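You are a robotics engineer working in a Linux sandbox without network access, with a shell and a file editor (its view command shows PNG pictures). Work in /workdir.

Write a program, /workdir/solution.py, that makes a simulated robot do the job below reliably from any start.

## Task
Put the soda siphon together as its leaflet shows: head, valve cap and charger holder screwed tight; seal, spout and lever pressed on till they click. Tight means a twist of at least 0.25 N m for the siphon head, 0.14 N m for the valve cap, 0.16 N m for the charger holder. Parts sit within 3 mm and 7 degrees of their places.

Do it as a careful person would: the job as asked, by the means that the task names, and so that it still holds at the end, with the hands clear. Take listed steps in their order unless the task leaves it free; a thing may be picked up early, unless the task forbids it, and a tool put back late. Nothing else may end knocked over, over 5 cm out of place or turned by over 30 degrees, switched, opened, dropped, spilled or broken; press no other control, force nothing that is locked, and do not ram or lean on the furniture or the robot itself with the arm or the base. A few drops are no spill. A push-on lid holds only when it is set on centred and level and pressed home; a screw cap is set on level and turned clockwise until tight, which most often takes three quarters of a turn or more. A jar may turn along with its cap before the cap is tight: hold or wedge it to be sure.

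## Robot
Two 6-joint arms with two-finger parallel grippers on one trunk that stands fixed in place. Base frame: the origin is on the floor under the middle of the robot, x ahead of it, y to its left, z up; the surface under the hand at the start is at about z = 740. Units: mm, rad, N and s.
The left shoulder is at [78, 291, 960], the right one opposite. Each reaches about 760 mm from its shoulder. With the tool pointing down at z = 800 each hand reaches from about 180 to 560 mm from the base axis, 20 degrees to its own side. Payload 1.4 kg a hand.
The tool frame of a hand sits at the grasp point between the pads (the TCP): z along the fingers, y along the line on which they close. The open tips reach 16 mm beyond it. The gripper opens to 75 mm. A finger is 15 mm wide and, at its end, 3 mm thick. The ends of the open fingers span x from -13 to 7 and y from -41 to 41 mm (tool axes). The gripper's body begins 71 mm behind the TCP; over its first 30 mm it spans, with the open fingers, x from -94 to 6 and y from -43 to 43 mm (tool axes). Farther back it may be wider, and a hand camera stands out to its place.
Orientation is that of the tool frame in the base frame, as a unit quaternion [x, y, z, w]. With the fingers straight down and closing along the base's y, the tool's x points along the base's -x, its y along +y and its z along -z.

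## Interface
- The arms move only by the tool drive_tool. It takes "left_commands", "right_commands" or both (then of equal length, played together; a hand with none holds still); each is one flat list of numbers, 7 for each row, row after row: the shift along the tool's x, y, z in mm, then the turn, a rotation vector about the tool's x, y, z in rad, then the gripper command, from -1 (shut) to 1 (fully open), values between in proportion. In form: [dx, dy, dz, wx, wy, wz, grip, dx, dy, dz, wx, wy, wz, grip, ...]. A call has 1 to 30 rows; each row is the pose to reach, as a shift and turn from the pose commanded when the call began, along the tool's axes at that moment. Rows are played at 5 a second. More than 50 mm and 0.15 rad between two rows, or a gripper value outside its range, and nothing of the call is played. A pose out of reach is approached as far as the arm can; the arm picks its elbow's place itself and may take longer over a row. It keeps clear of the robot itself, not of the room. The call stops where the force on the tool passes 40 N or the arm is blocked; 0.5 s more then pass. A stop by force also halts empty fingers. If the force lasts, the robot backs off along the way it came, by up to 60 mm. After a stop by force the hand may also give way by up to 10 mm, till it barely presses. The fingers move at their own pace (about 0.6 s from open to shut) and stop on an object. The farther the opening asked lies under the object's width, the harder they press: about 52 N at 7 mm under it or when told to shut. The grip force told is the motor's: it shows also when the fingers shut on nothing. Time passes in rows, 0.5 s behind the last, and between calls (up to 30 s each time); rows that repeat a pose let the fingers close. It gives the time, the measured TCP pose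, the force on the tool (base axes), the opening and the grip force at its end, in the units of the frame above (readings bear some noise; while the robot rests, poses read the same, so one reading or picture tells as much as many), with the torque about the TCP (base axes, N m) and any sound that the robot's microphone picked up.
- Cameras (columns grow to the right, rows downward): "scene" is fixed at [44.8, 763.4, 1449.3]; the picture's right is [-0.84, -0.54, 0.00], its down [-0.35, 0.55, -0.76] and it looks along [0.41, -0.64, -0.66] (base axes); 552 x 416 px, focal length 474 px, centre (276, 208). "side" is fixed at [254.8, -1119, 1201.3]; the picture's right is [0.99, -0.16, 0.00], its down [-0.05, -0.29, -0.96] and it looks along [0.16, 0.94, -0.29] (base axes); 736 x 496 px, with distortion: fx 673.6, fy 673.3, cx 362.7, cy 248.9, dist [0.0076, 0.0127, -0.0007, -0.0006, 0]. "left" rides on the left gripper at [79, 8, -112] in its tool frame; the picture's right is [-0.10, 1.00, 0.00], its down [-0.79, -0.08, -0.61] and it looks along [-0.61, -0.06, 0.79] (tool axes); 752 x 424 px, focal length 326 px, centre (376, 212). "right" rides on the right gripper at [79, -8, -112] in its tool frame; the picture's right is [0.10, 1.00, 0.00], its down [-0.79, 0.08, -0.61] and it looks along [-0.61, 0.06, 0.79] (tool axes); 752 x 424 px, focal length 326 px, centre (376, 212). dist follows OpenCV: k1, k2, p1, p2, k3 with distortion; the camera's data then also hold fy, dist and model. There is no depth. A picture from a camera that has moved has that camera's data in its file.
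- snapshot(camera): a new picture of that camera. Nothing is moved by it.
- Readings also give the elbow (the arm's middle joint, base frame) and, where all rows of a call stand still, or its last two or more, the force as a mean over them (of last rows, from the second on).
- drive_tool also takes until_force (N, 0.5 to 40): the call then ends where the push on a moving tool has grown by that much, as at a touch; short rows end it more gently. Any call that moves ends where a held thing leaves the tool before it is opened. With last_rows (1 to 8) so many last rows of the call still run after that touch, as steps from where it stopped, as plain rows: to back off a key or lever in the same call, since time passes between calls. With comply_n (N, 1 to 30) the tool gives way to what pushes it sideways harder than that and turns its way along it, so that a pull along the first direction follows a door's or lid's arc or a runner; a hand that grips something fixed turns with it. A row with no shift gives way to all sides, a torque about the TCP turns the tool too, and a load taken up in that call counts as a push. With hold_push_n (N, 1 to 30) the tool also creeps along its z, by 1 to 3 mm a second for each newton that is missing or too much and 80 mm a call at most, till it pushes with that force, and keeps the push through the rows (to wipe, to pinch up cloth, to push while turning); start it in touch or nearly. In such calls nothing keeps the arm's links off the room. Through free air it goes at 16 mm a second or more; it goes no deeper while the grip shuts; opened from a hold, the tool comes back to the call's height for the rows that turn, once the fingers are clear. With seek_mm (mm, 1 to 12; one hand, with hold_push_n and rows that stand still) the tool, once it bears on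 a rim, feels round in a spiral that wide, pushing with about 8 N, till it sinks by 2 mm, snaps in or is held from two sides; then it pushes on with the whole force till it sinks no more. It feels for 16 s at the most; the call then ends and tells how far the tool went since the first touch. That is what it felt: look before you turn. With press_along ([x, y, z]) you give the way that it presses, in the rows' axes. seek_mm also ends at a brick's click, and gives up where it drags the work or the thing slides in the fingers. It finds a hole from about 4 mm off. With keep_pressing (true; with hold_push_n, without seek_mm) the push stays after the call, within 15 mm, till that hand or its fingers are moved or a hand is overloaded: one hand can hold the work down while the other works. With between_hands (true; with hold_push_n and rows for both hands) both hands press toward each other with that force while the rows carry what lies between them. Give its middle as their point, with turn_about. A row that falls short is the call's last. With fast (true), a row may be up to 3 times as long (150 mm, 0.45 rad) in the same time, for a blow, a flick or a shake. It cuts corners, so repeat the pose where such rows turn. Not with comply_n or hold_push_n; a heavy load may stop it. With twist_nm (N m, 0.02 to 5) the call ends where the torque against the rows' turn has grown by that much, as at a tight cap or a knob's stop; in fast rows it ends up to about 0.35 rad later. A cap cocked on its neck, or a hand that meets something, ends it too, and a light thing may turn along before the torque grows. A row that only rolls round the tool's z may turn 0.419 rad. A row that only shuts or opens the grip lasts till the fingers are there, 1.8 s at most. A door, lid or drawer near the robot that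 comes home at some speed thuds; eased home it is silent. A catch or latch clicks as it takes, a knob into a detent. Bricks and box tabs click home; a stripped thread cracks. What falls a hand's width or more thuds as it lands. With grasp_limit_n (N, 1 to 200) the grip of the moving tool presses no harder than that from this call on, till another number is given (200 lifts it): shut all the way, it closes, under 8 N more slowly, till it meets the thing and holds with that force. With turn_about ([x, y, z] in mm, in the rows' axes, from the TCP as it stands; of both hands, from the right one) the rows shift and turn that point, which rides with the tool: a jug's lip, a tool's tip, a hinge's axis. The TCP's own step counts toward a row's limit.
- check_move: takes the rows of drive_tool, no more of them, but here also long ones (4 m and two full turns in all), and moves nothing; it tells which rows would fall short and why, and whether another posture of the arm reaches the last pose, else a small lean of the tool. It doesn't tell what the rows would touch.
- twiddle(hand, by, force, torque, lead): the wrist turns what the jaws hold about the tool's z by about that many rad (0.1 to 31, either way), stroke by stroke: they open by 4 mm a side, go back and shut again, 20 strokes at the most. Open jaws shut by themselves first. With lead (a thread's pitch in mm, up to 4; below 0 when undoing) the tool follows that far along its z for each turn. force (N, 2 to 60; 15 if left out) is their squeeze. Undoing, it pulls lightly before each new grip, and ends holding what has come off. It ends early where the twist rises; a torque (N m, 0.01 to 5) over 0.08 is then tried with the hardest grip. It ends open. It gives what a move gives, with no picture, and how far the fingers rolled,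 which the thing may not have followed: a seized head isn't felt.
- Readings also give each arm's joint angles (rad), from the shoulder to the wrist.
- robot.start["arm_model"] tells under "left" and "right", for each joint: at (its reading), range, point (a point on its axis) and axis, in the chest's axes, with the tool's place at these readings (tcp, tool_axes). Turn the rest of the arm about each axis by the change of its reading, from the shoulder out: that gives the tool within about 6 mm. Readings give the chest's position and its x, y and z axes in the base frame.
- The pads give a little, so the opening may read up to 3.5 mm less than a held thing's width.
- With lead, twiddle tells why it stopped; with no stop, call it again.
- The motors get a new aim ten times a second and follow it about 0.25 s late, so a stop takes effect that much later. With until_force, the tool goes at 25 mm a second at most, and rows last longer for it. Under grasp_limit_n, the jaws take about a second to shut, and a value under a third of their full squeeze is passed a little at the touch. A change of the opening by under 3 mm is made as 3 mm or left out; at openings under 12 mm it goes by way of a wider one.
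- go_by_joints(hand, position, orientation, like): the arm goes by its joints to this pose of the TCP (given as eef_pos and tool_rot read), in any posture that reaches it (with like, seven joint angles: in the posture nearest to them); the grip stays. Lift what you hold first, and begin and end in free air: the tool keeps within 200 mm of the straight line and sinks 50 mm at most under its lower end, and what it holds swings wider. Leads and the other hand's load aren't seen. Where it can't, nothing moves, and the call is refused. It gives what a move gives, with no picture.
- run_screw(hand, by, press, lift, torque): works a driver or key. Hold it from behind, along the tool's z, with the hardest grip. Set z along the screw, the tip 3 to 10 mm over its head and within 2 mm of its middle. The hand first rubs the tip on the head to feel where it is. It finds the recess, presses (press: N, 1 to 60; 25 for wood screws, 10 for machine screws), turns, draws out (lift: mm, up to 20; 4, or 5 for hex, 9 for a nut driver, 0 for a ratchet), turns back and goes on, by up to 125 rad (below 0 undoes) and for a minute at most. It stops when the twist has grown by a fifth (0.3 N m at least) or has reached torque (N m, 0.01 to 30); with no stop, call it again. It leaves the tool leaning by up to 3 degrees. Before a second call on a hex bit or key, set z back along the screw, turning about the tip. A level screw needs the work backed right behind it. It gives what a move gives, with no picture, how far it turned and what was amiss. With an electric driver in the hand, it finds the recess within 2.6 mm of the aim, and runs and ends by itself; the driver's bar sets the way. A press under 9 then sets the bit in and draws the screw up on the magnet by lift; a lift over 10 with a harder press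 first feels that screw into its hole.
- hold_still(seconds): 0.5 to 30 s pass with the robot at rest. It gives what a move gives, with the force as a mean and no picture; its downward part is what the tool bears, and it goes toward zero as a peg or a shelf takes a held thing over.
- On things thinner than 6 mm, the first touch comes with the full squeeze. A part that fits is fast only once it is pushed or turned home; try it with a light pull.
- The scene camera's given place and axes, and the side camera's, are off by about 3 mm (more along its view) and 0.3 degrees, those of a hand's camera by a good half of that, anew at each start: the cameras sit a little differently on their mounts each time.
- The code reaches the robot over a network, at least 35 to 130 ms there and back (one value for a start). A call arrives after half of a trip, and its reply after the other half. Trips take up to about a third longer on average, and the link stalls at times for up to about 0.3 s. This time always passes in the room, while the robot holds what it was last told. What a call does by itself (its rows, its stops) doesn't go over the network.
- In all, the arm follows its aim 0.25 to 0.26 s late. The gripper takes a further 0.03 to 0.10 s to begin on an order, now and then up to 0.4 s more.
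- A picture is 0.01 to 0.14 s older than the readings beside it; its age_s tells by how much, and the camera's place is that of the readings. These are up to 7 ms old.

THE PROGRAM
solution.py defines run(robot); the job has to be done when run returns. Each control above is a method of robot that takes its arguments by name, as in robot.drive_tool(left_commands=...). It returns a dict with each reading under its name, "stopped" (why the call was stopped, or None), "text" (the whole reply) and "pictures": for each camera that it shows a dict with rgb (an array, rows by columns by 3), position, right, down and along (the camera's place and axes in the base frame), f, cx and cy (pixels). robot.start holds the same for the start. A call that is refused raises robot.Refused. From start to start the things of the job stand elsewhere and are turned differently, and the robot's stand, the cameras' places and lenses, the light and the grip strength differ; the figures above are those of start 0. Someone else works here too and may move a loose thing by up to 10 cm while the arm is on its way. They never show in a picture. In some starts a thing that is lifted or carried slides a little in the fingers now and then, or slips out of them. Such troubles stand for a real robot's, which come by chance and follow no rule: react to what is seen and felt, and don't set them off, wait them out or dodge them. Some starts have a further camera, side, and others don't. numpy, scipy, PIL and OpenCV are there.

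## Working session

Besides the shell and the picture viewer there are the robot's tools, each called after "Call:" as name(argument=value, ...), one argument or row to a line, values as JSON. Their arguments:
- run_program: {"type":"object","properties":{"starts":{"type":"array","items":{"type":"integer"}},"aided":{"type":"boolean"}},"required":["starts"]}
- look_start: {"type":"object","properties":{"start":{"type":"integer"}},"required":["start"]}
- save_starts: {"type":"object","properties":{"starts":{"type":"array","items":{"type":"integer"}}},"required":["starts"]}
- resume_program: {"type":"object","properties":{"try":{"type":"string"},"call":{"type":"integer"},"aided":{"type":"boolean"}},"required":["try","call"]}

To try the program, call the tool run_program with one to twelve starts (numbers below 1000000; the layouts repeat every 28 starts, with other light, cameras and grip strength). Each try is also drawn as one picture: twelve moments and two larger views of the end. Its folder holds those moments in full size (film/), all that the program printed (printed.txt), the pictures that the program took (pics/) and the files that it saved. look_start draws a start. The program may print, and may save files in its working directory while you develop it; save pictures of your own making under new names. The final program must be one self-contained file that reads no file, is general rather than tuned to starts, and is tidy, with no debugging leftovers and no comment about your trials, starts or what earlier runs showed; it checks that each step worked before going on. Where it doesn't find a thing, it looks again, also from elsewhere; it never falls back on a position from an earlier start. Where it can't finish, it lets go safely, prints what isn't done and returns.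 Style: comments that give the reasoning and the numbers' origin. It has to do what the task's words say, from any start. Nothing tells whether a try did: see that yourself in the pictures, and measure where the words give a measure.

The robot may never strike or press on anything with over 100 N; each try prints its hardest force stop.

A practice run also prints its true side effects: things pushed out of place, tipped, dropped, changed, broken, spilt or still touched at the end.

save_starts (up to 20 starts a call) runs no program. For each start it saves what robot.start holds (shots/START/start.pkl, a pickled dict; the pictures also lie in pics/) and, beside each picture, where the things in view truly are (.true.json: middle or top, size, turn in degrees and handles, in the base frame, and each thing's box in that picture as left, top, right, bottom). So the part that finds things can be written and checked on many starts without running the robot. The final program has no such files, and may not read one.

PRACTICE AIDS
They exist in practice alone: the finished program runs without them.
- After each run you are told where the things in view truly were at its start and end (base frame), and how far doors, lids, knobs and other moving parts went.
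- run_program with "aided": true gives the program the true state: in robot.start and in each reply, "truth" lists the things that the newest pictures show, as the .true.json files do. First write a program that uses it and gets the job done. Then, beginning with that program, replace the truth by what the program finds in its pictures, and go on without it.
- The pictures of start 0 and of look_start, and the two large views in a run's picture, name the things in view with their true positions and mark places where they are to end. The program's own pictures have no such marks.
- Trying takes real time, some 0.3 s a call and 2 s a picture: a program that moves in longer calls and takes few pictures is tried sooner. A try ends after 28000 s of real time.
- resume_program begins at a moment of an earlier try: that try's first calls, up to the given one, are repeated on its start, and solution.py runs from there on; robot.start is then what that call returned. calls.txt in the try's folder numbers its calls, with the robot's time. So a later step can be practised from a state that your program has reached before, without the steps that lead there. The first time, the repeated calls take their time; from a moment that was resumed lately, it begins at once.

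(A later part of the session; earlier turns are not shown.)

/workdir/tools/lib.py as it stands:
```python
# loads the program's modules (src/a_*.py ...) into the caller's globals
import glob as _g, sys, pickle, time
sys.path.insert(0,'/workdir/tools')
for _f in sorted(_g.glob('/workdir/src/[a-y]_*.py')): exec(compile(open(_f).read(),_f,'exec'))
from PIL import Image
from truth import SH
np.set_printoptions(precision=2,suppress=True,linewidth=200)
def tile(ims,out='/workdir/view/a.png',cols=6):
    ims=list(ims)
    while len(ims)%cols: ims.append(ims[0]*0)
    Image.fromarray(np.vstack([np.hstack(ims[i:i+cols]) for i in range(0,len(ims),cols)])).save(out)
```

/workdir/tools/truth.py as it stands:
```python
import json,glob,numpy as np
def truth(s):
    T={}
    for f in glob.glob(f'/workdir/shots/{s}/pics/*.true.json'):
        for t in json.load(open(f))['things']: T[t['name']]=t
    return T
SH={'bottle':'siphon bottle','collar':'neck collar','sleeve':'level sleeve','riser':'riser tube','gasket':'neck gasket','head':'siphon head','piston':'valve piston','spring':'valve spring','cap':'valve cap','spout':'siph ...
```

```bash
cd /workdir; cat src/f_sight.py src/z_debug.py
```

```text
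# ---------------------------------------------------------------------------
# Finding things on the table and following them
# ---------------------------------------------------------------------------

# The colour that leads to each thing (None: any small patch of edges). Things are sought in this order,
# the unmistakable ones first, so that they are accounted for when the plain ones are sought.
CUES = {"head": GREEN, "collar": BLUE, "gasket": RED, "block": WOOD, "riser": YELLOW, "holder": GREEN,
        "bottle": None, "seal": ORANGE, "cap": BLACK, "lever": BLACK, "piston": BRASS, "sleeve": None,
        "charger": SLATE, "spout": None, "spring": None}
PLAIN = {"bottle", "sleeve", "charger", "spout", "spring"}
CELL = 10
PLACES = np.mgrid[150:801:CELL, -600:601:CELL].transpose(1, 2, 0)  # a grid over the table


def level_frame(name, T):
    """The base's axes at a thing's middle."""
    return pose(apply(T, SHAPES[name].middle))


def resting_spread(name, T, mm, degrees):
    """The spread of a thing that may have slid and turned on the table."""
    flat = abs(T[2, 2]) > 0.99
    A = adjoint(inv(T) @ level_frame(name, T))
    return A @ np.diag(sigmas((mm, mm, 0.05 if flat else 0.25), (*[0.05 if flat else 0.5] * 2, degrees)) ** 2) @ A.T


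class Sight(Belief):
    def __init__(self):
        super().__init__()
        self.opening = dict.fromkeys(SIDE, OPEN)
        self.whites = {hand: [] for hand in SIDE}
        self.strayed = set(CUES)  # things that haven't been found yet, or weren't where they should be
        self.support = {}  # how well the pictures bore out each find
        # For each of the places: how far it is from the table's edge, and whether nothing unknown lies on it.
        self.inland, self.vacant = np.full(PLACES.shape[:2], 99, np.float32), None

    def placed(self):
        return [name for name in self.things() if self.root(name) not in self.strayed and name not in self.strayed]

    def bodies(self, *but):
        return ([(SHAPES[name], self.pose(name)) for name in self.placed() if name not in but]
                + [body for hand in SIDE if hand not in but for body in gripper(hand, self.pose(hand), self.opening[hand])])

    def state(self):
        return {hand: (self.read[hand], self.q[hand], self.opening[hand]) for hand in SIDE}

    def restore(self, state):
        for hand, (T, q, self.opening[hand]) in state.items():
            self.note(hand, T, q)

    def develop(self, hand, data):
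        """A picture with the state of the arms it was taken in."""
        picture = Picture(data, self.pose(hand + " eye"))
        picture.hand, picture.state = hand, self.state()
        uv = np.mgrid[4:picture.size[0]:12, 4:picture.size[1]:12].reshape(2, -1).T
        # The table is the bright, nearly grey surface within reach.
        rgb, far = picture.smooth[uv[:, 1], uv[:, 0]], np.linalg.norm(picture.on_plane(uv, TABLE)[:, :2], axis=1)
        grey = rgb[(far < 720) & (rgb.min(axis=1) > 0.7 * rgb.max(axis=1)) & (rgb.max(axis=1) > 100)]
        if len(grey) > 150 or not self.whites[hand]:
            self.whites[hand].append(np.median(grey if len(grey) else rgb, axis=0))
        picture.balance(np.median(self.whites[hand], axis=0))
        return picture

    def recall(self, picture):
        """Goes back to the moment of a picture; gives the name of its camera."""
        self.restore(picture.state)
        picture.T = self.pose(picture.hand + " eye")
        return picture.hand + " eye"

    def see_fingers(self, picture):
        """Learns how the camera sits on its hand."""
        for side in (-1, 1):
            eye, hand = self.recall(picture), picture.hand
            T = self.pose(hand) @ shift(y=side * self.opening[hand] / 2)
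            H = self.relative(hand, eye, T)
            fit = Fit(picture, FINGERTIPS[side], T, H @ self.P @ H.T, [])
            if fit.edges > 0.6:
                self.learn(H, fit.information / 4, fit.pull / 4)

    def unsettle(self, name, share=1.0):
        """Admits that a thing may have moved a little: slid or swung between the pads, or slid on the table."""
        root = self.root(name)
        if root in SIDE:
            self.loosen(name, share * sigmas((1, 0.1, 1), (0.3, 2, 0.3)), self.pose(root) @ shift(z=10))
        else:
            self.loosen(root, share * sigmas((1, 1, 0), (0, 0, 1)), level_frame(root, self.pose(root)))

    def match(self, picture, name, slack=0.0):
        """Fits a thing to a picture, with so many mm more doubt than is known of."""
        T, H = self.pose(name), self.relative(name, self.recall(picture))
        A = adjoint(pose(SHAPES[name].middle))
        spread = H @ self.P @ H.T + A @ np.diag(sigmas(slack, slack / 3) ** 2) @ A.T
        fit = Fit(picture, SHAPES[name], T, spread, self.bodies(name))
        fit.visible = fit.outline.shown > 0.25 or len(fit.outline) >= 30
        fit.good = (fit.edges > 0.5 and fit.visible and fit.off @ fit.off < 30
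                    and (fit.colour > 0.2 or not fit.tinted or name in PLAIN))
        return fit, H

    def see(self, picture, wanted, others=True):
        """Learns from the things in a picture. Tells of each in view whether it was where it should be.

        Plain things are easily mistaken, so they count only if they are wanted; those get a wider search too.
        """
        seen = {}
        for name in [name for name in CUES if name in self.placed() and (name in wanted or (others and name not in PLAIN))]:
            fit, H = self.match(picture, name)
            if name in wanted and fit.edges < 0.75 and fit.visible:
                wide, _ = self.match(picture, name, 4.0)
                if wide.good and wide.edges > fit.edges + 0.1:
                    self.loosen(picture.hand, sigmas(3, 0.5))
                    self.unsettle(name, 3)
                    fit, H = self.match(picture, name)
            if fit.good and (name in wanted or fit.outline.shown > 0.5):
                self.learn(H, fit.information, fit.pull)
                seen[name] = True
            elif fit.outline.shown > 0.6 and len(fit.outline) >= 16:
                seen[name] = False
        return seen

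    def unexplained(self, picture, mask, name, margin=0):
        """A mask at half size, less what lies out of reach, on other things or within a margin of them."""
        v, u = np.nonzero(mask[::2, ::2])
        x, y, _ = picture.on_plane(2 * np.c_[u, v], TABLE + 10).T
        # A tall thing at the end of the arms' reach hides the table some way beyond.
        u, v = (a[(x > 130) & (np.hypot(x - 60, np.abs(y) - 300) < 830) & (np.abs(y) < 720)] for a in (u, v))
        free = np.isinf(cast(self.bodies(name), picture.eye, picture.rays(2 * np.c_[u, v]))[0])
        masks = np.zeros((2, *mask[::2, ::2].shape), np.uint8)
        masks[free.astype(int), v, u] = 1
        return masks[1] & ~cv2.dilate(masks[0], np.ones((2 * margin + 1,) * 2))

    def patches(self, picture, name):
        """The places of patches of a thing's colour and size on bare table, each with how far off it may be."""
        shape, cue, leads = SHAPES[name], CUES[name], []
        if name == "bottle":  # it mirrors the room, but is large enough to be tried everywhere
            places = PLACES[8::5, ::5].reshape(-1, 2)
            return [(at, 15) for at in places[picture.inside(picture.project(np.insert(places, 2, TABLE + 90, axis=1)))]]
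        mask = self.unexplained(picture, picture.colours[cue] if cue else picture.steep, name)
        _, _, boxes, middles = cv2.connectedComponentsWithStats(cv2.dilate(mask, np.ones((2, 2), np.uint8)))
        for (left, top, width, height, area), uv in zip(boxes[1:], 2 * middles[1:] - 1):
            around = picture.bare[max(2 * top - 8, 0):2 * (top + height) + 6, max(2 * left - 8, 0):2 * (left + width) + 6]
            rim = np.r_[around[0], around[-1], around[:, 0], around[:, -1]].mean()
            at = picture.on_plane(uv[None], TABLE + min(shape.middle[2], 15))[0]
            across = 2 * math.hypot(width, height) * np.linalg.norm(at - picture.eye) / picture.focus
            if area >= 7 and rim > 0.3 and 0.6 * shape.radius < across < 4.5 * shape.radius + 10:
                leads.append((at[:2], 0.35 * shape.radius + 2))
        return leads

    def on_table(self, points, margin):
        return sample(self.inland, ((points[None, :, :2] - PLACES[0, 0]) / CELL)[..., ::-1])[0] > margin

    def clutter(self, picture, name):
        """Like patches, but the 15 places on the table that have the most edges which nothing accounts for."""
        sharp = picture.steep & (cv2.morphologyEx(picture.smooth[..., 1], cv2.MORPH_GRADIENT, np.ones((3, 3))) > 12)
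        v, u = np.nonzero(self.unexplained(picture, sharp, name, 3))
        size = np.clip(SHAPES[name].radius, 15, 40)
        points = picture.on_plane(2 * np.c_[np.r_[u, 0], np.r_[v, 0]], TABLE + 5)
        cells, counts = np.unique(np.round(points[self.on_table(points, 15), :2] / size), axis=0, return_counts=True)
        return [(size * at, 0.45 * size) for at in cells[np.argsort(-counts)[:min(np.sum(counts > 4), 15)]]]

    def guesses(self, picture, name, leads):
        """The poses of a thing that one picture suggests."""
        self.recall(picture)
        shape, others = SHAPES[name], self.bodies(name)
        starts = [(9, self.pose(name), 5)] if self.parent.get(name, name) is None else []  # it may not have moved
        for (at, doubt), tilt in itertools.product(leads(picture, name), RESTS[name]):
            tried = []
            for degrees in [0] if name in ROUND and tilt % 180 == 0 else range(0, 360, 10 if shape.radius > 60 else 20):
                T = resting(name, tilt, *at, degrees)
                outline = Outline(picture, shape, T, others if shape.radius > 90 else [])
                if len(outline) >= 8 and outline.shown > 0.4:
                    reach = int(2 * doubt * picture.focus / np.linalg.norm(T[:3, 3] - picture.eye))
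                    tried.append((sum(agreement(picture, outline, outline.uv, min(reach, 70))).max(), T, doubt))
            starts += sorted(tried, key=lambda entry: -entry[0])[:2 if tilt == RESTS[name][0] else 1]
        fits = [Fit(picture, shape, T, resting_spread(name, T, doubt, 7), others)
                for score, T, doubt in sorted(starts, key=lambda entry: -entry[0])[:20] if score > 0.2]
        fits = [fit for fit in fits if fit.outline.shown > 0.4]
        return [fit.T for fit in sorted(fits, key=lambda fit: -self.evidence(name, fit))[:2] if self.evidence(name, fit) > 0]

    def evidence(self, name, fit):
        """How much a fit speaks for (above zero) or against a thing being there.

        A true fit finds 65 to 95 % of its edges, one on print or on another thing 50 to 65 %. It also has its
        colour and bare table beside it, though less surely: black and metal shine, and things stand close.
        """
        if len(fit.outline) < 8:
            return 0.0
        crowded = 0 if name == "bottle" else max(0.55 - fit.apart(), 0)
        tint = np.interp(fit.colour, (0, 0.25, 0.45, 1), (-0.4, -0.1, 0, 0.2)) if fit.tinted else 0
        return max(fit.edges - 0.55 - crowded / 2 + tint, -0.25) * fit.outline.shown

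    def find(self, pictures, names=CUES, near=None):
        """Seeks strayed things in some pictures, or just near a spot in them, and keeps each one's best guess."""
        now = self.state()
        for name in [name for name in names if name in self.strayed and name not in self.parent.values()]:
            self.support[name], found, first = self.likeliest(name, pictures, near)
            if found is not None:
                self.add(name, None, found, resting_spread(name, found, 12, 4))
                self.strayed.remove(name)
                for picture in sorted(pictures, key=lambda picture: picture is not first):
                    self.see(picture, [name], False)
        self.restore(now)

    def likeliest(self, name, pictures, near):
        """The evidence for the best guess at a thing's pose, that guess or None, and the picture it came from."""
        best, found, first = 0.1, None, None
        taken = cKDTree(np.vstack([apply(T, shape.skin) for shape, T in self.bodies()]))
        for leads, source in itertools.product((self.patches, self.clutter), pictures):
            if best > (1 if leads == self.patches else 0.4):
                break
            for T in self.guesses(source, name, leads):
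                middle = apply(T, SHAPES[name].middle)
                if ((found is not None and np.abs(gap(T, found) / sigmas(3, 5)).max() < 1)
                        or (near is not None and math.dist(near[:2], middle[:2]) > 140)
                        or taken.query(middle)[0] < 8 or not self.on_table(middle[None], 0)):
                    continue
                spread, total = resting_spread(name, T, 3, 3) + self.spread(self.recall(source), None, T), 0
                for picture in pictures:
                    doubt = spread + self.spread(self.recall(picture), None, T)
                    total += self.evidence(name, Fit(picture, SHAPES[name], T, doubt, self.bodies()))
                # A part is nearly always in its usual rest.
                total *= 1 if abs(T[2, 2] - math.cos(math.radians(RESTS[name][0]))) < 0.3 else 0.75
                if total > best:
                    best, found, first = total, T, source
        return best, found, first

    def find_siphon(self, pictures):
        """Finds the bottle with the parts on it up to 10 cm from its last place, turned any way: roughly, then closely."""
        now, last, found = self.state(), self.pose("bottle"), []
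        parts = [name for name in self.things() if self.root(name) == "bottle"]
        siphon = Assembly([(SHAPES[name], inv(last) @ self.pose(name)) for name in parts])
        for T in [last, *(pose(aside) @ last for aside in 75 * spins(60)[:, :3, 0])]:
            for step, doubt in ((45, 25), (15, 6)):
                fits = np.array([[Fit(picture, siphon, start, self.spread(self.recall(picture), None, start)
                                      + resting_spread("bottle", start, doubt, 6), self.bodies()) for picture in pictures]
                                 for start in T @ spins(step if "head" in parts else 360)])
                scores = np.array([[fit.edges * fit.colour * fit.outline.shown for fit in row] for row in fits])
                best = scores.sum(axis=1).argmax()
                T = fits[best, scores[best].argmax()].T
                T = resting("bottle", 0, *T[:2, 3], heading(T[:3, 0]))
            found.append((scores[best].max(), T))
            if found[-1][0] > 0.25:
                break
        score, T = max(found, key=lambda entry: entry[0])
        if score > 0.15:
            self.add("bottle", None, T, resting_spread("bottle", T, 5, 4))
            self.strayed.remove("bottle")
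            for picture in pictures:
                self.see(picture, {"bottle", "head"} & set(parts))
        self.restore(now)

    def find_swing(self, name, pictures):
        """Finds which way a part points that is loose on its pin. A mere fit would be content with its socket."""
        start, swings, scores = self.local[name], np.arange(-48, 49, 6), []
        self.loosen(name, sigmas(0.1, (1.5, 1.5, 3)))
        for degrees in swings:
            self.local[name] = start @ turn("z", degrees)
            fits = [self.match(picture, name)[0] for picture in pictures]
            scores.append(sum((fit.edges - 0.55) * len(fit.outline) for fit in fits) - abs(degrees) / 8)
        self.local[name] = start @ turn("z", swings[np.argmax(scores)])

    def find_leaflet(self, pictures):
        """Stands the leaflet where the pictures agree best on the print that it bears."""
        now, inks, best = self.state(), [], -np.inf
        for picture in pictures:
            self.recall(picture)
            uv = np.mgrid[0:picture.size[1]:4, 0:picture.size[0]:4][::-1]
            depth, _ = cast(self.bodies("leaflet"), picture.eye, picture.rays(uv.reshape(2, -1).T))
            hidden = cv2.dilate(np.uint8(np.isfinite(depth)).reshape(uv.shape[1:]), np.ones((5, 5)))
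            hidden[[0, -1]] = hidden[:, [0, -1]] = 1  # what lies outside a picture has no vote
            fine, broad = (cv2.GaussianBlur(picture.smooth[..., 1], (0, 0), blur)[::4, ::4] for blur in (3, 8))
            inks.append(np.clip(20 * (broad - fine) / (broad + 30), -1, 1) * (hidden == 0))
        self.restore(now)
        # Each slanting plane is tried as a long strip, in which the sheet is the best run of 28 columns.
        up, along = np.mgrid[0:1:20j, -720:721:15]
        for degrees, far in itertools.product(range(-60, 61, 2), range(450, 900, 8)):
            points = apply(turn("z", degrees), np.dstack([far + 134 * up, along, TABLE + 265 * up]))
            ink = np.array([sample(image, picture.project(points) / 4) for picture, image in zip(pictures, inks)])
            pairs = (ink.sum(axis=0) ** 2 - (ink ** 2).sum(axis=0)) / np.maximum(np.count_nonzero(ink, axis=0), 1)
            votes = np.convolve(pairs.sum(axis=0), np.ones(28), "same") * (np.abs(points[0, :, 1]) < 500)
            if votes.max() > best:
                best, T = votes.max(), turn("z", degrees) @ shift(far, along[0, votes.argmax()] - 7, TABLE)
        self.add("leaflet", None, T, np.zeros((6, 6)))

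    def find_table(self, pictures):
        """Takes the table for the hull of the largest pale patch. The floor is red, but for its thin joints."""
        now, votes = self.state(), np.zeros(PLACES.shape[:2])
        for picture in pictures:
            self.recall(picture)
            uv = picture.project(np.insert(PLACES, 2, TABLE, axis=2))
            free = np.isinf(cast(self.bodies(), picture.eye, picture.rays(uv.reshape(-1, 2)))[0]).reshape(votes.shape)
            votes += (free & picture.inside(uv)) * (sample(picture.pale.astype(np.float32), uv) - 0.5)
        self.restore(now)
        pale, other = (cv2.morphologyEx(np.uint8(mask), cv2.MORPH_OPEN, np.ones((3, 3))) for mask in (votes > 0, votes < 0))
        _, labels, sizes, _ = cv2.connectedComponentsWithStats(pale)
        hull = cv2.convexHull(cv2.findNonZero(np.uint8(labels == 1 + sizes[1:, -1].argmax())))
        table = cv2.fillConvexPoly(np.zeros_like(pale), hull, 1)
        self.inland, self.vacant = CELL * (cv2.distanceTransform(table, cv2.DIST_L2, 5) - 0.5), table > other


# ======================= development harness (not part of the final program) =======================
import pickle, time, base64, zlib, traceback
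from PIL import Image
np.set_printoptions(precision=2, suppress=True, linewidth=220)
TRUE = {'bottle':'siphon bottle','collar':'neck collar','sleeve':'level sleeve','riser':'riser tube','gasket':'neck gasket','head':'siphon head','piston':'valve piston','spring':'valve spring','cap':'valve cap','spout':'siphon spout','seal':'inlet seal','charger':'gas charger','holder':'charger holder','lever':'siphon lever'}
LOG = open('log.txt', 'w', buffering=1) if 'OFFLINE' not in globals() else None
CALLS = LOG and open('calls.pkl', 'wb')
def log(*a):
    if LOG: print(*a, file=LOG)

class Spy:
    def __init__(s, robot, n=0): s.r, s.n, s.start, s.Refused, s.truth = robot, n, robot.start, robot.Refused, {}
    def __getattr__(s, k):
        f = getattr(s.r, k)
        def call(**kw):
            s.n += 1; r = f(**kw)
            for t in r.get('truth') or []: s.truth[t['name']] = t
            if k != 'snapshot' and 'time_s' in r:
                h = kw.get('hand') or ('left' if 'left_commands' in kw else 'right'); c = kw.get(h + '_commands', [])
                pickle.dump((s.n, k, kw, {a: b for a, b in r.items() if a not in ('pictures', 'truth')}), CALLS); CALLS.flush()
                extra = [l for l in r['text'].split('\n') if l and not l.startswith(('left_', 'right_', 'time_s', 'chest', 'left joints allow', 'right joints allow'))]
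                log(f"  #{s.n} {r['time_s']:.1f} {k[:5]} {h[0]} n{len(c)//7}", np.array(c[-7:]), {a: b for a, b in kw.items() if 'commands' not in a} or '', '->', r[h + '_eef_pos'], 'F', r[h + '_ft_force'], 'M', r[h + '_ft_torque'], 'w', r[h + '_gripper_width'], r[h + '_gripper_force'], extra or '')
            return r
        return call

_see = Sight.see
def see(self, picture, names, others=True):
    before = {n: (self.pose(n), self.spread(n, self.recall(picture))) for n in self.things()}; T0 = picture.T
    seen = _see(self, picture, names, others)
    if LOG and others:
        n = getattr(picture, 'n', self.robot.n); self.recall(picture); im = cv2.resize(picture.rgb, None, fx=2, fy=2, interpolation=cv2.INTER_CUBIC)
        for name in self.things():
            o = Outline(picture, SHAPES[name], self.pose(name), self.bodies(name))
            for u in o.uv * 2 + 0.5: cv2.circle(im, (int(u[0] * 16), int(u[1] * 16)), 8, {True: (0, 255, 0), False: (255, 0, 255), None: (0, 200, 255)}[seen.get(name)], -1, cv2.LINE_AA, 4)
        Image.fromarray(picture.rgb).save(f'r{n:04d}.png'); Image.fromarray(im[::-1, ::-1]).save(f'o{n:04d}.jpg', quality=85)
        held = [m for m in self.things() if self.parent[m] in SIDE]
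        log(f'  #{n} look {picture.hand[0]}', 'seen', ' '.join(m.upper() if m in names else m[:3] for m in seen if seen[m]), '| MISSED' * (not all(seen.values())), *[m.upper() if m in names else m[:3] for m in seen if not seen[m]],
            *[f'| {m} rel {offs(self, m)} sd {np.sqrt(np.diag(self.spread(m, SEATS[m].parent))) * (1, 1, 1, 57, 57, 57)}' for m in held if m in SEATS])
        pickle.dump((picture.hand, picture.T, {m: self.pose(m) for m in self.things()}, {h: (self.pose(h), self.opening[h]) for h in SIDE}, seen, T0, before, np.median(self.whites[picture.hand], axis=0)), open(f'o{n:04d}.pkl', 'wb'))
    return seen
Sight.see = see
_snap = Arms.snap
def snap(self, hand):
    p = _snap(self, hand); p.n = self.robot.n; return p
Arms.snap = snap

def offs(self, m):
    D = inv(pose(self.seat(m)[:3, 3])) @ self.pose(m)
    return np.r_[D[:3, 3], np.degrees(D[:2, 2])]

def tr(self, *names):
    return {n: (t['centre'], t['foot_top_z'], t['tilt'], t['yaw']) for n in names if (t := self.robot.truth.get(TRUE[n]))}

def checkpoint(self, tag):
    d = {k: v for k, v in self.__dict__.items() if k not in ('robot', 'last', 'album', 'latest', 'chance')}
    d['held'] = {h: g and g.__dict__ for h, g in self.held.items()}
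    pickle.dump((self.robot.n, d), open(f'cp_{tag}.pkl', 'wb')); log('CHECKPOINT', tag, self.robot.n)

def start(robot, cls):
    if 'RESUME' in globals():
        n, d = pickle.loads(zlib.decompress(base64.b64decode(RESUME[min(RESUME, key=lambda t: abs(t - robot.start['time_s']))]))); self = cls(Spy(robot, n)); self.__dict__.update(d); self.take(robot.start)
        self.held = {h: g and Hold(**g) for h, g in self.held.items()}
        return self
    return cls(Spy(robot))

def brief(f):
    def run(robot):
        try: f(robot)
        except Exception as e:
            log(traceback.format_exc()); print('EXC', repr(e), [f'{x.name}:{x.lineno}' for x in traceback.extract_tb(e.__traceback__)][-4:])
    return run

_lower = Fitter.lower
def lower(self, name, goal, aside):
    o = offs(self, name); ok = _lower(self, name, goal, aside); log('PECK', name, ok, 'aim', np.array(aside)[:2], 'from', o, 'to', offs(self, name)); return ok
Fitter.lower = lower

def traced(cls, name, tag=False):
    f = getattr(cls, name)
    def g(self, *a, **k):
        if tag and LOG: checkpoint(self, f'{self.robot.n}_{name}_{a[0] if a else ""}')
        log('>>', name, *[x for x in a if isinstance(x, (str, int, float, np.integer))]); t = time.time()
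        try: r = f(self, *a, **k)
        except Trouble as e: log('!!', name, e); raise
        if name in ('tighten', 'push', 'sits'): log('<<', name, r, self.clicked)
        if name in ('release', 'screw', 'press'): log('<<', name, a[0], offs(self, a[0]).round(1), 'yaw', round(heading((inv(self.seat(a[0])) @ self.pose(a[0]))[:3, 0]), 1), tr(self, a[0], 'head'))
        return r
    setattr(cls, name, g)
for _n in 'survey inspect seek pick set_down carry sits turn_siphon tighten straighten push orient back_off recover release'.split(): traced(Job, _n)
for _n in 'mount insert screw press move_bottle'.split(): traced(Job, _n, True)
```

```bash
cd /workdir; cat tools/lg.sh tools/st.sh; cat tools/fake.py; ls -d runs/* 2>/dev/null | tail -5; ls
```

```text
#!/bin/bash
# lg.sh RUN from to : compact log
awk -v a=$2 -v b=$3 '{if (match($0,/^  #[0-9]+/)) n=substr($0,4,RLENGTH-3)+0; if (n>=a && n<=b) print}' /workdir/runs/$1*/log.txt | sed -E 's/ +/ /g; s/\[ /[/g; s/ drive//; s/ sd \[.*//; s/(seen)( (block|leaflet))*/\1/' | cut -c1-${4:-170}
#!/bin/bash
# st.sh RUN 'from pattern' 'to pattern' [lines] : steps, pecks and looks
grep -E '^(>>|<<|!!|PECK)|look|heard|stopped' runs/$1*/log.txt | sed -E 's/ +/ /g; s/\[ /[/g; s/ sd \[.*//; s/ (blo|lea|hol|sea|cap|lev|pis|col|hea|ris|gas)\b//g; s/aim \[[^]]*\] //' | awk -v a="$2" -v b="$3" '$0~a{p=1} $0~b{p=0} p' | cut -c1-${5:-140} | head -${4:-40}
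# a kinematic stand-in for planning tests: perfect arms, things where the truth says
exec(open('/workdir/tools/lib.py').read())
from truth import truth
def world(s,cls=None):
    class F(cls or Job):
        def is_table(self,spot,r): return True
    self=F.__new__(F); Sight.__init__(self); self.grip=dict.fromkeys(SIDE,OPEN); self.floor=TABLE; self.held=dict.fromkeys(SIDE); self.album=[]; self.setbacks=0; self.chance=np.random.default_rng(0); self.clicked=False; self.seated=set(); self.done=[]; self.strayed=set()
    for h in SIDE: T=aimed(h,*PARKED); self.note(h,T,joints(h,T))
    t=truth(s); self.vacant=PLACES[...,0]>200
    for m in list(SH)+['block','leaflet']:
        tt=t.get(SH.get(m,{'block':'draining block'}.get(m,m)))
        if not tt: continue
        x,y=tt['centre'][:2]; a=tt['yaw']; tilt=RESTS[m][0]
        if m=='leaflet': self.add(m,None,shift(x,y,TABLE)@turn('z',a+90)@shift(x=-67),np.zeros((6,6))); continue
        if m=='spout': tilt,a=-92,a+177
        if m=='lever': tilt=-90
        if m in('sleeve','charger') and tt['tilt']>45: tilt=RESTS[m][1]
        self.add(m,None,resting(m,tilt,x,y,a),np.zeros((6,6)))
    return self
def load(cp,cls=None):
    import glob
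    run,tag=cp.split('/'); n,d=pickle.load(open(sorted(glob.glob(f'/workdir/runs/{run}*/cp_{tag}.pkl'))[0],'rb'))
    self=world(0,cls); self.__dict__.update(d); self.vacant=d.get('top',self.vacant); self.held={h:g and Hold(**g) for h,g in self.held.items()}; return self
def why(w,name):
    rooms,kinds=w.rooms(),families(name)
    here,seat=OnTable(w,rooms,name,w.pose(name),kinds),OnSeat(w,rooms,name,w.seat(name),kinds)
    print(name,len(kinds),'families')
    for r,h in enumerate(SIDE):
        for k,f in enumerate(kinds):
            if np.isfinite(here.rough[r,k]+seat.rough[r,k]): print(h,k,f.hold.frame[:3,3],'lean',round(angle(f.poses[0][:3,2],-UP)),'c',round(f.cost,1),'low',seat.low[seat.starts[k]].round(1),'rough',here.rough[r,k].round(1),seat.rough[r,k].round(1),'best',round(here.best(h,k)[0],1),round(seat.best(h,k)[0],1))
def replies(run):
    import glob
    f=open(glob.glob(f'/workdir/runs/{run}*/calls.pkl')[0],'rb'); out={}
    try:
        while True: n,k,kw,r=pickle.load(f); out[n]=r
    except EOFError: return out
def picture(w,run,n):
    "the picture of call n, developed by the belief w"
    import glob
    d=glob.glob(f'/workdir/runs/{run}*')[0]; R=replies(run); w.take(R[max(k for k in R if k<n)]); hand=pickle.load(open(f'{d}/o{n:04d}.pkl','rb'))[0]
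    return w.develop(hand,dict(rgb=np.array(Image.open(f'{d}/r{n:04d}.png').convert('RGB')),f=326.2,cx=376,cy=212))
def draw(w,pic,names=None,k=1):
    w.recall(pic); im=cv2.resize(pic.rgb,None,fx=k,fy=k,interpolation=cv2.INTER_CUBIC)
    for m in names or w.things():
        for u in Outline(pic,SHAPES[m],w.pose(m),w.bodies(m)).uv*k+(k-1)/2: cv2.circle(im,(int(u[0]*16),int(u[1]*16)),10,(255,0,255),-1,cv2.LINE_AA,4)
    return im[::-1,::-1]
def verbose(w):
    m0=w.match
    def match(p,name,slack=0.):
        f,H=m0(p,name,slack); print('  match',p.hand,name,slack,'n',len(f.outline),'shown %.2f edges %.2f col %.2f off2 %.1f'%(f.outline.shown,f.edges,f.colour,f.off@f.off),f.good,gap(w.pose(name),f.T)*(1,1,1,57,57,57)); return f,H
    w.match=match
def staged(s,upto,spot=None):
    "layout s with the bottle moved and all parts before upto fitted"
    w=world(s); r=w.rooms(); k=families('bottle'); here=OnTable(w,r,'bottle',w.pose('bottle'),k)
    for spot in [spot] if spot else itertools.islice(w.free_spots('bottle',45),4):
        if transfer(here,OnTable(w,r,'bottle',shift(*spot,TABLE),k)): w.local['bottle']=shift(*spot,TABLE); break
    for m in SEATS:
        if m==upto: break
        w.add(m,SEATS[m].parent,SEATS[m].T,np.zeros((6,6))); w.seated.add(m); w.done.append(m)
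    return w
runs/045_start2890
runs/045_start2891
runs/045_start2892
runs/045_start2893
runs/045_start2894
pics
runs
shots
solution.py
src
start0
tools
view
```

```bash
cd /workdir; cat src/c_arm.py | sed -n 1,141p
```

```text
# ---------------------------------------------------------------------------
# The arms. Link lengths and joint ranges are those of robot.start["arm_model"].
# ---------------------------------------------------------------------------

SIDE = {"left": 1, "right": -1}
OTHER = {"left": "right", "right": "left"}
UPPER_ARM, FOREARM, FOREARM_BEND, WRIST = 264.0, math.hypot(245, 60), math.atan2(60, 245), 74.0
WRIST_TO_TCP = np.array([44.0, 0.0, 166.3])
JOINT_LOW = np.array([-2.583, -1.536, 0.035, -1.536, 0.035, -2.059])
JOINT_HIGH = np.array([3.019, 2.059, 3.054, 1.536, 3.107, 2.059])
DOWN = np.diag([-1.0, 1.0, -1.0, 1.0])  # fingers straight down, camera on the robot's side
OPEN = 75.0


def shoulder(hand):
    return np.array([60.0, 300.0 * SIDE[hand], 960.0])


def chain(hand, q):
    """The tool's pose, and a point and the axis of each joint."""
    side = SIDE[hand]
    q1, q2, q3, q4, q5, q6 = np.degrees(q)
    one = pose(shoulder(hand)) @ turn("z", -side * q1)
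    two = one @ shift(x=20) @ turn("y", q2)
    three = two @ shift(z=UPPER_ARM) @ turn("y", q3 - 90)
    four = three @ shift(245, 0, 60) @ turn("y", q4 - 90)
    five = four @ shift(z=-WRIST) @ turn("x", side * (q5 - 90))
    points = np.array([T[:3, 3] for T in (one, two, three, four, five, five)])
    axes = np.array([-side * UP, one[:3, 1], one[:3, 1], one[:3, 1], side * four[:3, 0], side * five[:3, 2]])
    return five @ turn("z", side * q6) @ DOWN @ pose(WRIST_TO_TCP), points, axes


def joints(hand, T):
    """The joint angles for a tool pose, or for an array of them. Out of reach, the elbow passes its limit."""
    side = SIDE[hand]
    x, y, z = np.moveaxis(T[..., :3, 3] - T[..., :3, :3] @ WRIST_TO_TCP - shoulder(hand), -1, 0)
    bearing = np.arctan2(y, x)
    c, s, M = np.cos(bearing), np.sin(bearing), np.moveaxis(T @ DOWN, (-2, -1), (0, 1))
    ahead, across = c * M[0] + s * M[1], c * M[1] - s * M[0]
    pitch, lean = np.arctan2(ahead[2], M[2, 2]), np.arcsin(np.clip(-across[2], -1, 1))
    out, up = np.hypot(x, y) - 20 + WRIST * np.sin(pitch), z + WRIST * np.cos(pitch)
    cosine = (out ** 2 + up ** 2 - UPPER_ARM ** 2 - FOREARM ** 2) / (2 * UPPER_ARM * FOREARM)
    elbow = np.arccos(np.clip(cosine, -1, 1)) - 2 * np.maximum(cosine - 1, 0)
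    q2 = np.arctan2(out, up) - np.arctan2(FOREARM * np.sin(elbow), UPPER_ARM + FOREARM * np.cos(elbow))
    q3 = elbow + FOREARM_BEND
    return np.stack([-side * bearing, q2, q3, pitch - q2 - q3 + np.pi, np.pi / 2 + side * lean,
                     side * np.arctan2(across[0], across[1])], axis=-1)


def leeway(q):
    """How far (rad) a posture is from a joint's limit or from the straight arm; below zero beyond."""
    return np.minimum(np.minimum(q - JOINT_LOW, JOINT_HIGH - q).min(axis=-1), (q[..., 2] - FOREARM_BEND) / 2)


# N m per rad by which each joint is commanded beyond where it stands, measured by pressing on the table.
# The two large joints are set lower than that, for what the links give besides.
STIFFNESS = np.array([400, 260, 220, 14, 12.5, 9])


def leading(hand, T, force):
    """The pose to command so that the fingertips, held at T, push with a force."""
    if not force.any():
        return T
    q = joints(hand, T)
    _, points, axes = chain(hand, q)
    return chain(hand, q + np.cross(axes, apply(T, (0, 0, 12)) - points) @ force / 1000 / STIFFNESS)[0]


# One sigma of each joint's offset (rad), and of the shoulder's place (mm) and tilt (rad).
OFFSETS, SHOULDER_ERROR = np.array([0.01, 0.012, 0.02, 0.03, 0.03, 0.03]), np.array([7, 2, 2, 0.003, 0.01, 0.003])
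# The joints give under the gripper's weight by about so many rad for each 100 mm of its lever, give or take half.
SAG, SAG_TERMS = np.array([0, 0.0025, 0.003, 0.012, 0.012, 0.012]), slice(30, 36)


def error_terms(hand, q):
    """The ways in which the tool may truly lie off its reading: twists about the base origin, one sigma each.

    The sizes come from comparing pictures with readings in many postures: every joint has an offset
    of 1 to 2 degrees and a smaller share that grows with its angle, the wrist sags under the
    gripper, and the shoulder may sit up to a centimetre off.
    """
    T, points, axes = chain(hand, q)
    spins = np.hstack([np.cross(points, axes), axes])
    swung = q - (0, 0.5, 1.5, 0.8, 1.57, 0)
    weight = np.cross(apply(T, (-30, 0, -100)) - points, -UP) / 100
    sag = (weight * axes).sum(axis=1)
    factors = [OFFSETS, 0.008 * np.sin(swung), 0.008 * (1 - np.cos(swung)), 0.002 * np.sin(2 * swung),
               sag * SAG / 2]
    terms = [spins * f[:, None] for f in factors]
    terms.insert(1, adjoint(pose(shoulder(hand))).T * SHOULDER_ERROR[:, None])
    terms.append(adjoint(T).T * np.array([1, 1, 1, 0.002, 0.002, 0.002])[:, None])
    return np.vstack(terms).T


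def camera_mount(hand):
    """Where the hand's camera sits in the tool frame, from the task."""
    s = SIDE[hand]
    right, along = unit(np.array([-0.0965 * s, 0.9953, 0.0008 * s])), unit(np.array([-0.6096, -0.0598 * s, 0.7905]))
    down = unit(np.cross(along, right))
    return pose((79.3, 8 * s, -112.2), np.c_[np.cross(down, along), down, along])


# A finger's sections as (z, x of its back, thickness), measured in pictures; its front lies at x = 6.
FINGER_SECTIONS = [(16, -3.4, 1.9), (8.8, -11.7, 3.8), (-12.3, -26.6, 7.5), (-38, -43.9, 18.3), (-54, -64, 25),
                   (-71, -94, 25)]


def finger_blocks(side):
    def section(z, back, thick):
        return [(6, 0, z), (6, side * thick, z), (back, 0, z), (back, side * min(thick, 3), z)]
    return [Block(ROBOT, section(*a) + section(*b)) for a, b in zip(FINGER_SECTIONS, FINGER_SECTIONS[1:])]


def palm_solids(hand):
    """The gripper's body, its motors, and the camera on its stalk, as the other hand's camera shows them."""
    return [box(ROBOT, (-100, 8), (-48, 48), (-92, -68)), ring(ROBOT, 0, 31, -200, -92, (-44, 0, 0)),
            box(ROBOT, (-14, 75), (-12, 12), (-130, -120)),
            Block(ROBOT, apply(camera_mount(hand), box(ROBOT, (-15, 15), (-15, 15), (-28, -1)).corners))]


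FINGERS = {side: Shape(*finger_blocks(side), step=3) for side in (-1, 1)}
FINGERTIPS = {side: Shape(*finger_blocks(side)[:3]) for side in (-1, 1)}
PALMS = {hand: Shape(*palm_solids(hand), step=10) for hand in SIDE}

# The plate that carries the arms, the mast and the shoulders, as check_move feels them.
TRUNK = Shape(box(ROBOT, (-20, 150), (-460, 460), (780, 848)), box(ROBOT, (-20, 45), (-70, 70), (848, 1400)),
              *[ring(ROBOT, 0, 50, 848, 1000, shoulder(hand) * (1, 1, 0)) for hand in SIDE], step=14)


def gripper(hand, T, opening):
    """The (shape, pose) bodies of a hand."""
    return [(FINGERS[side], T @ shift(y=side * opening / 2)) for side in (-1, 1)] + [(PALMS[hand], T)]


def limbs(hand, q):
    """Middles and radii of balls that cover the forearm, the wrist and the motor that stands out from it."""
    _, points, axes = chain(hand, q)
    return (np.vstack([np.linspace(points[2], points[3], 7), points[4] + np.outer((0, 40, 75), SIDE[hand] * axes[4])]),
            np.r_[np.linspace(75, 42, 7), 40, 42, 44])
```

```bash
cd /workdir; for s in 2890 2891 2892; do echo "=== $s"; grep -nE '^(>>|!!|<<)' runs/045_start$s/log.txt | awk -F: '{print $1":"$2$3}' | cut -c1-70 | grep -B3 -A1 -E 'held back|no clear|stopped' | head -40 | tr '\n' '|'; echo; done
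```

```text
=== 2890
919:>> mount spring|920:>> orient spring|921:>> pick spring|927:!! pick the right arm was held back|928:!! mount the right arm was held back|929:>> back_off|--|1318:<< sits True False|1319:<< release spout [-0.3  0.3  0.5  0.8 -8.2] yaw 11.7 {'spout' ([3|1321:>> press spout|1324:!! press there is no clear way for the right arm|1325:!! mount there is no clear way for the right arm|1326:>> back_off|--|1620:<< sits True False|1621:<< release holder [-0.2  0.2  6.6 -0.6 -0.4] yaw 39.5 {'holder' (|1623:>> screw holder|1631:!! screw the right arm was held back|1632:!! mount the right arm was held back|1633:>> back_off|1634:>> recover|1636:>> mount holder|1638:>> screw holder|1641:!! screw the right arm was held back|1642:!! mount the right arm was held back|1643:>> back_off|1644:>> recover|1646:>> mount holder|1648:>> screw holder|1651:!! screw the right arm was held back|1652:!! mount the right arm was held back|1653:>> back_off|1654:>> recover|1655:>> seek bottle|1656:>> inspect bottle|1659:!! inspect the right arm was held back|1660:!! seek the right arm was held back|1661:!! recover the right arm was held back|1662:>> back_off|1663:>> recover|
=== 2891
1325:>> orient cap|1326:>> pick cap|1343:>> carry cap|1346:!! carry the left arm was held back|1347:!! mount the left arm was held back|1348:>> back_off|1350:>> recover|1351:>> seek bottle|1352:>> inspect bottle|1355:!! inspect the left arm was held back|1356:!! seek the left arm was held back|1357:!! recover the left arm was held back|1358:>> back_off|1360:>> recover|1361:>> seek bottle|1362:>> inspect bottle|1365:!! inspect the left arm was held back|1366:!! seek the left arm was held back|1367:!! recover the left arm was held back|1368:>> back_off|--|1637:<< sits True False|1638:<< release cap [-0.1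 -0.1  5.1 -0.  -0.3] yaw -29.1 {'cap' ([390.|1640:>> screw cap|1643:!! screw there is no clear way for the left arm|1644:!! mount there is no clear way for the left arm|1645:>> back_off|
=== 2892
788:>> mount piston|789:>> orient piston|790:>> pick piston|797:!! pick the right arm was held back|798:!! mount the right arm was held back|799:>> back_off|--|802:>> mount piston|803:>> orient piston|804:>> pick piston|806:!! pick the right arm was stopped|807:!! mount the right arm was stopped|808:>> back_off|--|811:>> mount piston|812:>> orient piston|813:>> pick piston|819:!! pick the right arm was held back|820:!! mount the right arm was held back|821:>> back_off|--|833:>> mount piston|834:>> orient piston|835:>> pick piston|843:!! pick the right arm was held back|844:!! mount the right arm was held back|845:>> back_off|--|848:>> mount piston|849:>> orient piston|850:>> pick piston|856:!! pick the right arm was held back|857:!! mount the right arm was held back|858:>> back_off|--|861:>> mount piston|862:>> orient piston|863:>> pick piston|869:!! pick the right arm was held back|870:!! mount the right arm was held back|
```

```bash
cd /workdir; c() { sed -n "$2,$3p" runs/045_start$1/log.txt | sed -E 's/ +/ /g; s/\[ /[/g; s/ drive//; s/ sd \[.*//' | cut -c1-210; }; echo 2890; c 2890 919 934; c 2890 1623 1642; echo 2891; c 2891 1341 1356; echo 2892; c 2892 788 820
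```

```text
2890
>> mount spring
>> orient spring
>> pick spring
 #785 1272.5 l n22 [-313.83 243.56 -257.65 -0.27 -0.65 0.44 1. ] -> [309.7, 431.7, 1026.5] F [-0.8, -0.9, -1.3] M [-0.02, -0.08, 0.02] w 74.9 0.0 
 #786 1274.8 r n4 [-21.34 -2.6 -56.02 0. 0. 0. 1. ] -> [342.5, -119.4, 1088.2] F [-2.3, -1.7, -3.2] M [0.0, -0.05, 0.0] w 74.9 0.0 
 #787 1278.3 r n14 [-27.04 19.87 90.82 0.11 0.3 -0.89 1. ] -> [375.6, -71.3, 1012.4] F [3.2, 0.9, 2.0] M [0.03, 0.06, -0.03] w 74.9 0.0 
 #788 1281.8 r n14 [-77.05 13.4 61.1 0.02 0.29 -0.84 1. ] -> [388.2, -20.3, 973.9] F [-4.6, 6.7, 23.0] M [-0.37, 0.98, -0.5] w 74.9 0.4 
 #789 1283.8 r n7 [44.52 17.81 -19.48 0. 0. 0. 1. ] -> [393.1, -35.4, 982.5] F [2.1, 5.9, 2.4] M [-0.08, -0.03, -0.06] w 74.7 0.1 
!! pick the right arm was held back
!! mount the right arm was held back
>> back_off
 #790 1285.1 r n3 [0. 0. 0. 0. 0. 0. 1.] -> [393.1, -35.4, 982.5] F [2.6, 5.3, 2.8] M [-0.11, 0.02, -0.01] w 74.7 0.1 
 #791 1286.4 r n3 [0.31 -0.47 -12.74 0. -0. -0. 1. ] -> [389.0, -29.8, 993.4] F [-3.1, -5.7, -1.8] M [-0.02, -0.06, 0.05] w 74.9 0.1 
>> recover
CHECKPOINT 791_mount_spring 791
>> mount spring
>> screw holder
 #1344 2405.6 l n19 [-144.91 281.05 -247.31 -0.69 -0.21 0. 1. ] -> [306.8, 427.2, 1026.8] F [1.0, 0.4, 0.2] M [-0.04, -0.05, 0.04] w 75.1 0.1 
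 #1345 2412.6 r n6 [-59.67 -2.18 -75.88 0. 0. 0. 0.16] -> [261.6, -116.2, 1091.7] F [0.3, 0.0, 1.6] M [-0.04, 0.0, 0.07] w 43.4 0.1 
 #1346 2416.3 r n15 [-263.2 -140.77 -155.74 0.28 -0.47 -0.18 0.16] -> [213.3, -289.8, 1373.9] F [-1.1, 0.9, 3.0] M [-0.04, 0.01, 0.09] w 43.4 0.0 
 #1347 2421.2 r n21 [16.15 24.71 -9.63 -0.38 -0.03 -0.46 0.16] -> [207.5, -271.3, 1351.3] F [-0.9, 0.9, 0.4] M [0.04, 0.05, 0.08] w 43.4 0.1 
 #1348 2426.1 r n21 [7.37 74.51 -19.93 -0.58 -0.84 -1.3 0.16] -> [175.5, -236.2, 1291.6] F [1.3, 0.3, 1.0] M [0.01, 0.02, -0.06] w 43.4 0.0 
 #1349 2427.1 r n20 [-64.47 117.67 21.95 0.54 -0.77 -1.85 0.16] -> [171.0, -231.7, 1286.5] F [-0.1, -0.3, 3.1] M [0.06, 0.06, -0.04] w 43.4 0.1 ['right hand out of reach, approached as far as the arm can: row 2
 #1350 2428.2 r n20 [93.38 -157.14 -25.99 0. 0. 0. 0.16] -> [169.1, -228.7, 1296.1] F [-0.8, -0.7, -0.8] M [0.05, 0.01, -0.01] w 43.4 0.0 ['right hand out of reach, approached as far as the arm can: row 2 (row 
!! screw the right arm was held back
!! mount the right arm was held back
>> back_off
>> recover
CHECKPOINT 1350_mount_holder 1350
>> mount holder
CHECKPOINT 1350_screw_holder 1350
>> screw holder
 #1351 2430.2 r n21 [-49.94 43.27 9.42 0.16 -0.46 -0.95 0.16] -> [168.3, -226.1, 1294.5] F [-1.9, -0.7, -1.5] M [0.07, 0.11, 0.02] w 43.4 0.1 ['right hand out of reach, approached as far as the arm can: row 5 (
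 #1352 2431.3 r n11 [68.38 -59.92 -9.81 0. 0. 0. 0.16] -> [167.9, -224.3, 1302.4] F [-0.4, -1.5, -0.4] M [0.04, 0.07, 0.02] w 43.4 0.0 ['right hand out of reach, approached as far as the arm can: row 2 (row 2: 
!! screw the right arm was held back
!! mount the right arm was held back
2891
 #1146 1651.4 l n6 [2.15 -0.1 -24.98 -0. 0. -0. -1. ] -> [356.1, 59.6, 780.7] F [1.3, -0.9, -3.0] M [0.0, -0.01, 0.0] w 29.2 29.4 
 #1147 look l seen sea CAP | cap rel [-33.71 -106.56 -185.69 28.88 -49.49]
>> carry cap
 #1148 1656.6 l n10 [-48.72 19.02 -206.94 -0.09 -0.25 -0. -1. ] -> [426.4, -2.5, 987.3] F [-9.4, 7.6, -6.4] M [-0.5, -0.61, 0.0] w 29.2 29.8 
 #1149 1657.6 l n5 [-33.33 13.64 4.16 0. 0. 0. -1. ] -> [445.8, -18.9, 988.2] F [-8.5, 8.2, -7.9] M [-0.87, -1.0, 0.04] w 29.1 29.4 ['left hand out of reach, approached as far as the arm can: row 2 (row 2: join
!! carry the left arm was held back
!! mount the left arm was held back
>> back_off
 #1150 1658.7 l n3 [0. 0. 0. 0. 0. 0. -1.] -> [446.2, -19.3, 989.6] F [-8.1, 8.0, -8.3] M [-0.85, -1.06, -0.01] w 29.1 29.0 
>> recover
>> seek bottle
>> inspect bottle
 #1151 1660.9 l n13 [221.05 169.38 -106.04 -0.2 0.07 -0.79 -1. ] -> [474.8, 85.5, 1011.2] F [6.3, -3.2, -0.4] M [-0.53, -0.85, -0.04] w 29.1 29.6 ['left hand out of reach, approached as far as the arm can: row 
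 #1152 1661.8 l n28 [-187.35 -176.82 72.2 0. 0. 0. -1. ] -> [479.2, 71.9, 1012.0] F [-8.5, 5.3, -8.7] M [-0.65, -1.02, -0.03] w 29.1 29.2 ['left hand out of reach, approached as far as the arm can: row 2 (row 2
!! inspect the left arm was held back
!! seek the left arm was held back
2892
>> mount piston
>> orient piston
>> pick piston
 #667 1075.2 r n4 [-15.45 -5.31 -67.74 0.02 -0.06 -0. 1. ] -> [394.2, -215.7, 1067.3] F [-4.5, -0.5, -2.7] M [-0.05, -0.03, -0.04] w 74.8 0.1 
 #668 1078.8 r n16 [292.06 -33.6 183.02 -0.16 -0.09 -0.42 1. ] -> [220.0, -382.1, 823.6] F [3.0, -0.9, 0.1] M [-0.01, 0.02, -0.05] w 74.8 0.1 ["right hand out of reach, approached as far as the arm can: row 15 
 #669 1079.5 r n2 [2.3 3.09 3.27 -0. -0.01 -0.01 1. ] -> [220.0, -382.1, 823.6] F [2.3, -0.6, -0.2] M [-0.04, 0.07, -0.04] w 74.8 0.1 ["right hand out of reach, approached as far as the arm can: row 1 (row 1: t
 #670 look r seen hol cap PISTON 
 #671 1081.4 r n4 [-0.7 1.87 30.85 0.01 -0.01 -0.01 -0.5 ] -> [220.5, -380.7, 823.4] F [-2.5, 0.2, 0.5] M [0.0, 0.03, 0.02] w 18.9 0.0 ["right hand out of reach, approached as far as the arm can: row 1 (row 1: 
 #672 1083.1 r n6 [-1.07 -2.21 -42.27 0. 0. 0. -0.5 ] -> [215.5, -393.4, 863.0] F [1.5, 0.6, -1.4] M [-0.03, 0.0, -0.04] w 18.9 0.1 
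!! pick the right arm was held back
!! mount the right arm was held back
>> back_off
>> recover
CHECKPOINT 672_mount_piston 672
>> mount piston
>> orient piston
>> pick piston
 #673 1086.1 r n3 [1.36 3.5 44.83 0.01 -0.01 -0.01 1. ] -> [217.8, -387.6, 839.4] F [0.6, 0.0, -2.3] M [0.02, 0.01, -0.04] w 74.8 0.0 ['stops so far: 1', "stopped in row 3 (right hand): the arm was blocked (arm
!! pick the right arm was stopped
!! mount the right arm was stopped
>> back_off
>> recover
CHECKPOINT 673_mount_piston 673
>> mount piston
>> orient piston
>> pick piston
 #674 1088.6 r n2 [-0.04 2.66 14.9 -0. -0. -0. 1. ] -> [218.3, -383.5, 829.5] F [-0.7, -1.2, 2.0] M [0.05, -0.01, 0.06] w 74.8 0.1 ["right hand out of reach, approached as far as the arm can: row 1 (row 1: the 
 #675 1089.4 r n2 [0.38 0.93 4.3 -0. -0. 0. 1. ] -> [218.2, -383.5, 829.5] F [-0.6, -0.2, 1.5] M [0.0, 0.04, 0.05] w 74.8 0.0 ["right hand out of reach, approached as far as the arm can: row 1 (row 1: the arm w
 #676 look r seen hol cap PISTON 
 #677 1091.2 r n4 [-1.34 1.7 32.28 -0. -0. -0. -0.5 ] -> [218.0, -383.5, 829.0] F [0.0, 0.2, 0.7] M [0.0, 0.01, 0.0] w 18.9 0.0 ["right hand out of reach, approached as far as the arm can: row 1 (row 1: the arm
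 #678 1093.0 r n6 [2.23 -2.13 -44.57 0. 0. 0. -0.5 ] -> [211.2, -398.2, 869.4] F [1.4, 1.7, -1.2] M [-0.02, 0.01, -0.01] w 18.9 0.0 ['stops so far: 1']
!! pick the right arm was held back
!! mount the right arm was held back
```

```bash
cd /workdir; c() { sed -n "$2,$3p" runs/045_start$1/log.txt | grep -oE "^  #[0-9]+|\[['\"].*" | cut -c1-520; }; echo 2890; c 2890 1629 1629;  echo 2891; c 2891 1345 1345; echo 2892; c 2892 792 792;  c 2892 805 805; grep -h -oE "the arm was blocked[^']*|out of reach, approached as far as the arm can: row [0-9]+ \(row [0-9]+: [^;)]*" runs/04[25]*/log.txt | sed -E 's/row [0-9]+//g; s/[0-9.-]+/N/g' | sort | uniq -c | sort -rn | head -20
```

```text
2890
  #1349
['right hand out of reach, approached as far as the arm can: row 2 (row 2: joint 4, 6 at its end (1 is at the shoulder); short by 5.0 mm and 0.105 rad)']
2891
  #1149
['left hand out of reach, approached as far as the arm can: row 2 (row 2: joint 4 at its end (1 is at the shoulder); short by 10.0 mm and 0.0 rad)']
2892
  #668
["right hand out of reach, approached as far as the arm can: row 15 (row 15: the arm would meet the robot's body; short by 5.0 mm and 0.0 rad)"]
  #673
['stops so far: 1', "stopped in row 3 (right hand): the arm was blocked (arm near the robot's body); the commanded pose is now the measured one"]
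     72 out of reach, approached as far as the arm can:  (: the arm would meet the other arm
     28 out of reach, approached as far as the arm can:  (: joint N, N at its end (N is at the shoulder
     14 out of reach, approached as far as the arm can:  (: the arm would meet the robot's body
      5 out of reach, approached as far as the arm can:  (: joint N at its end (N is at the shoulder
      1 the arm was blocked (arm near the robot
      1 out of reach, approached as far as the arm can:  (: the arm is stretched
      1 out of reach, approached as far as the arm can:  (: the arm can't take that pose from this posture
```

```bash
cd /workdir; for k in "other arm" "robot's body" "at its end" "stretched" "from this posture"; do echo "== $k"; grep -c "$k" runs/04[25]*/log.txt | grep -v ':0' | sed 's/runs.//; s/.log.txt//' | tr '\n' ' '; echo; done; grep -n "other arm" runs/045*/log.txt | sed -E 's/ +/ /g; s/\[ /[/g; s/ drive//' | sed -E 's/(n[0-9]+) \[[^]]*\]/\1/; s/ F \[.*out of reach, approached as far as the arm can//' | cut -c1-190 | head -12
```

```text
== other arm
042_start2820:72 
== robot's body
045_start2892:15 
== at its end
045_start2890:29 045_start2891:4 
== stretched
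042_start2818:1 
== from this posture
042_start2820:1 
```

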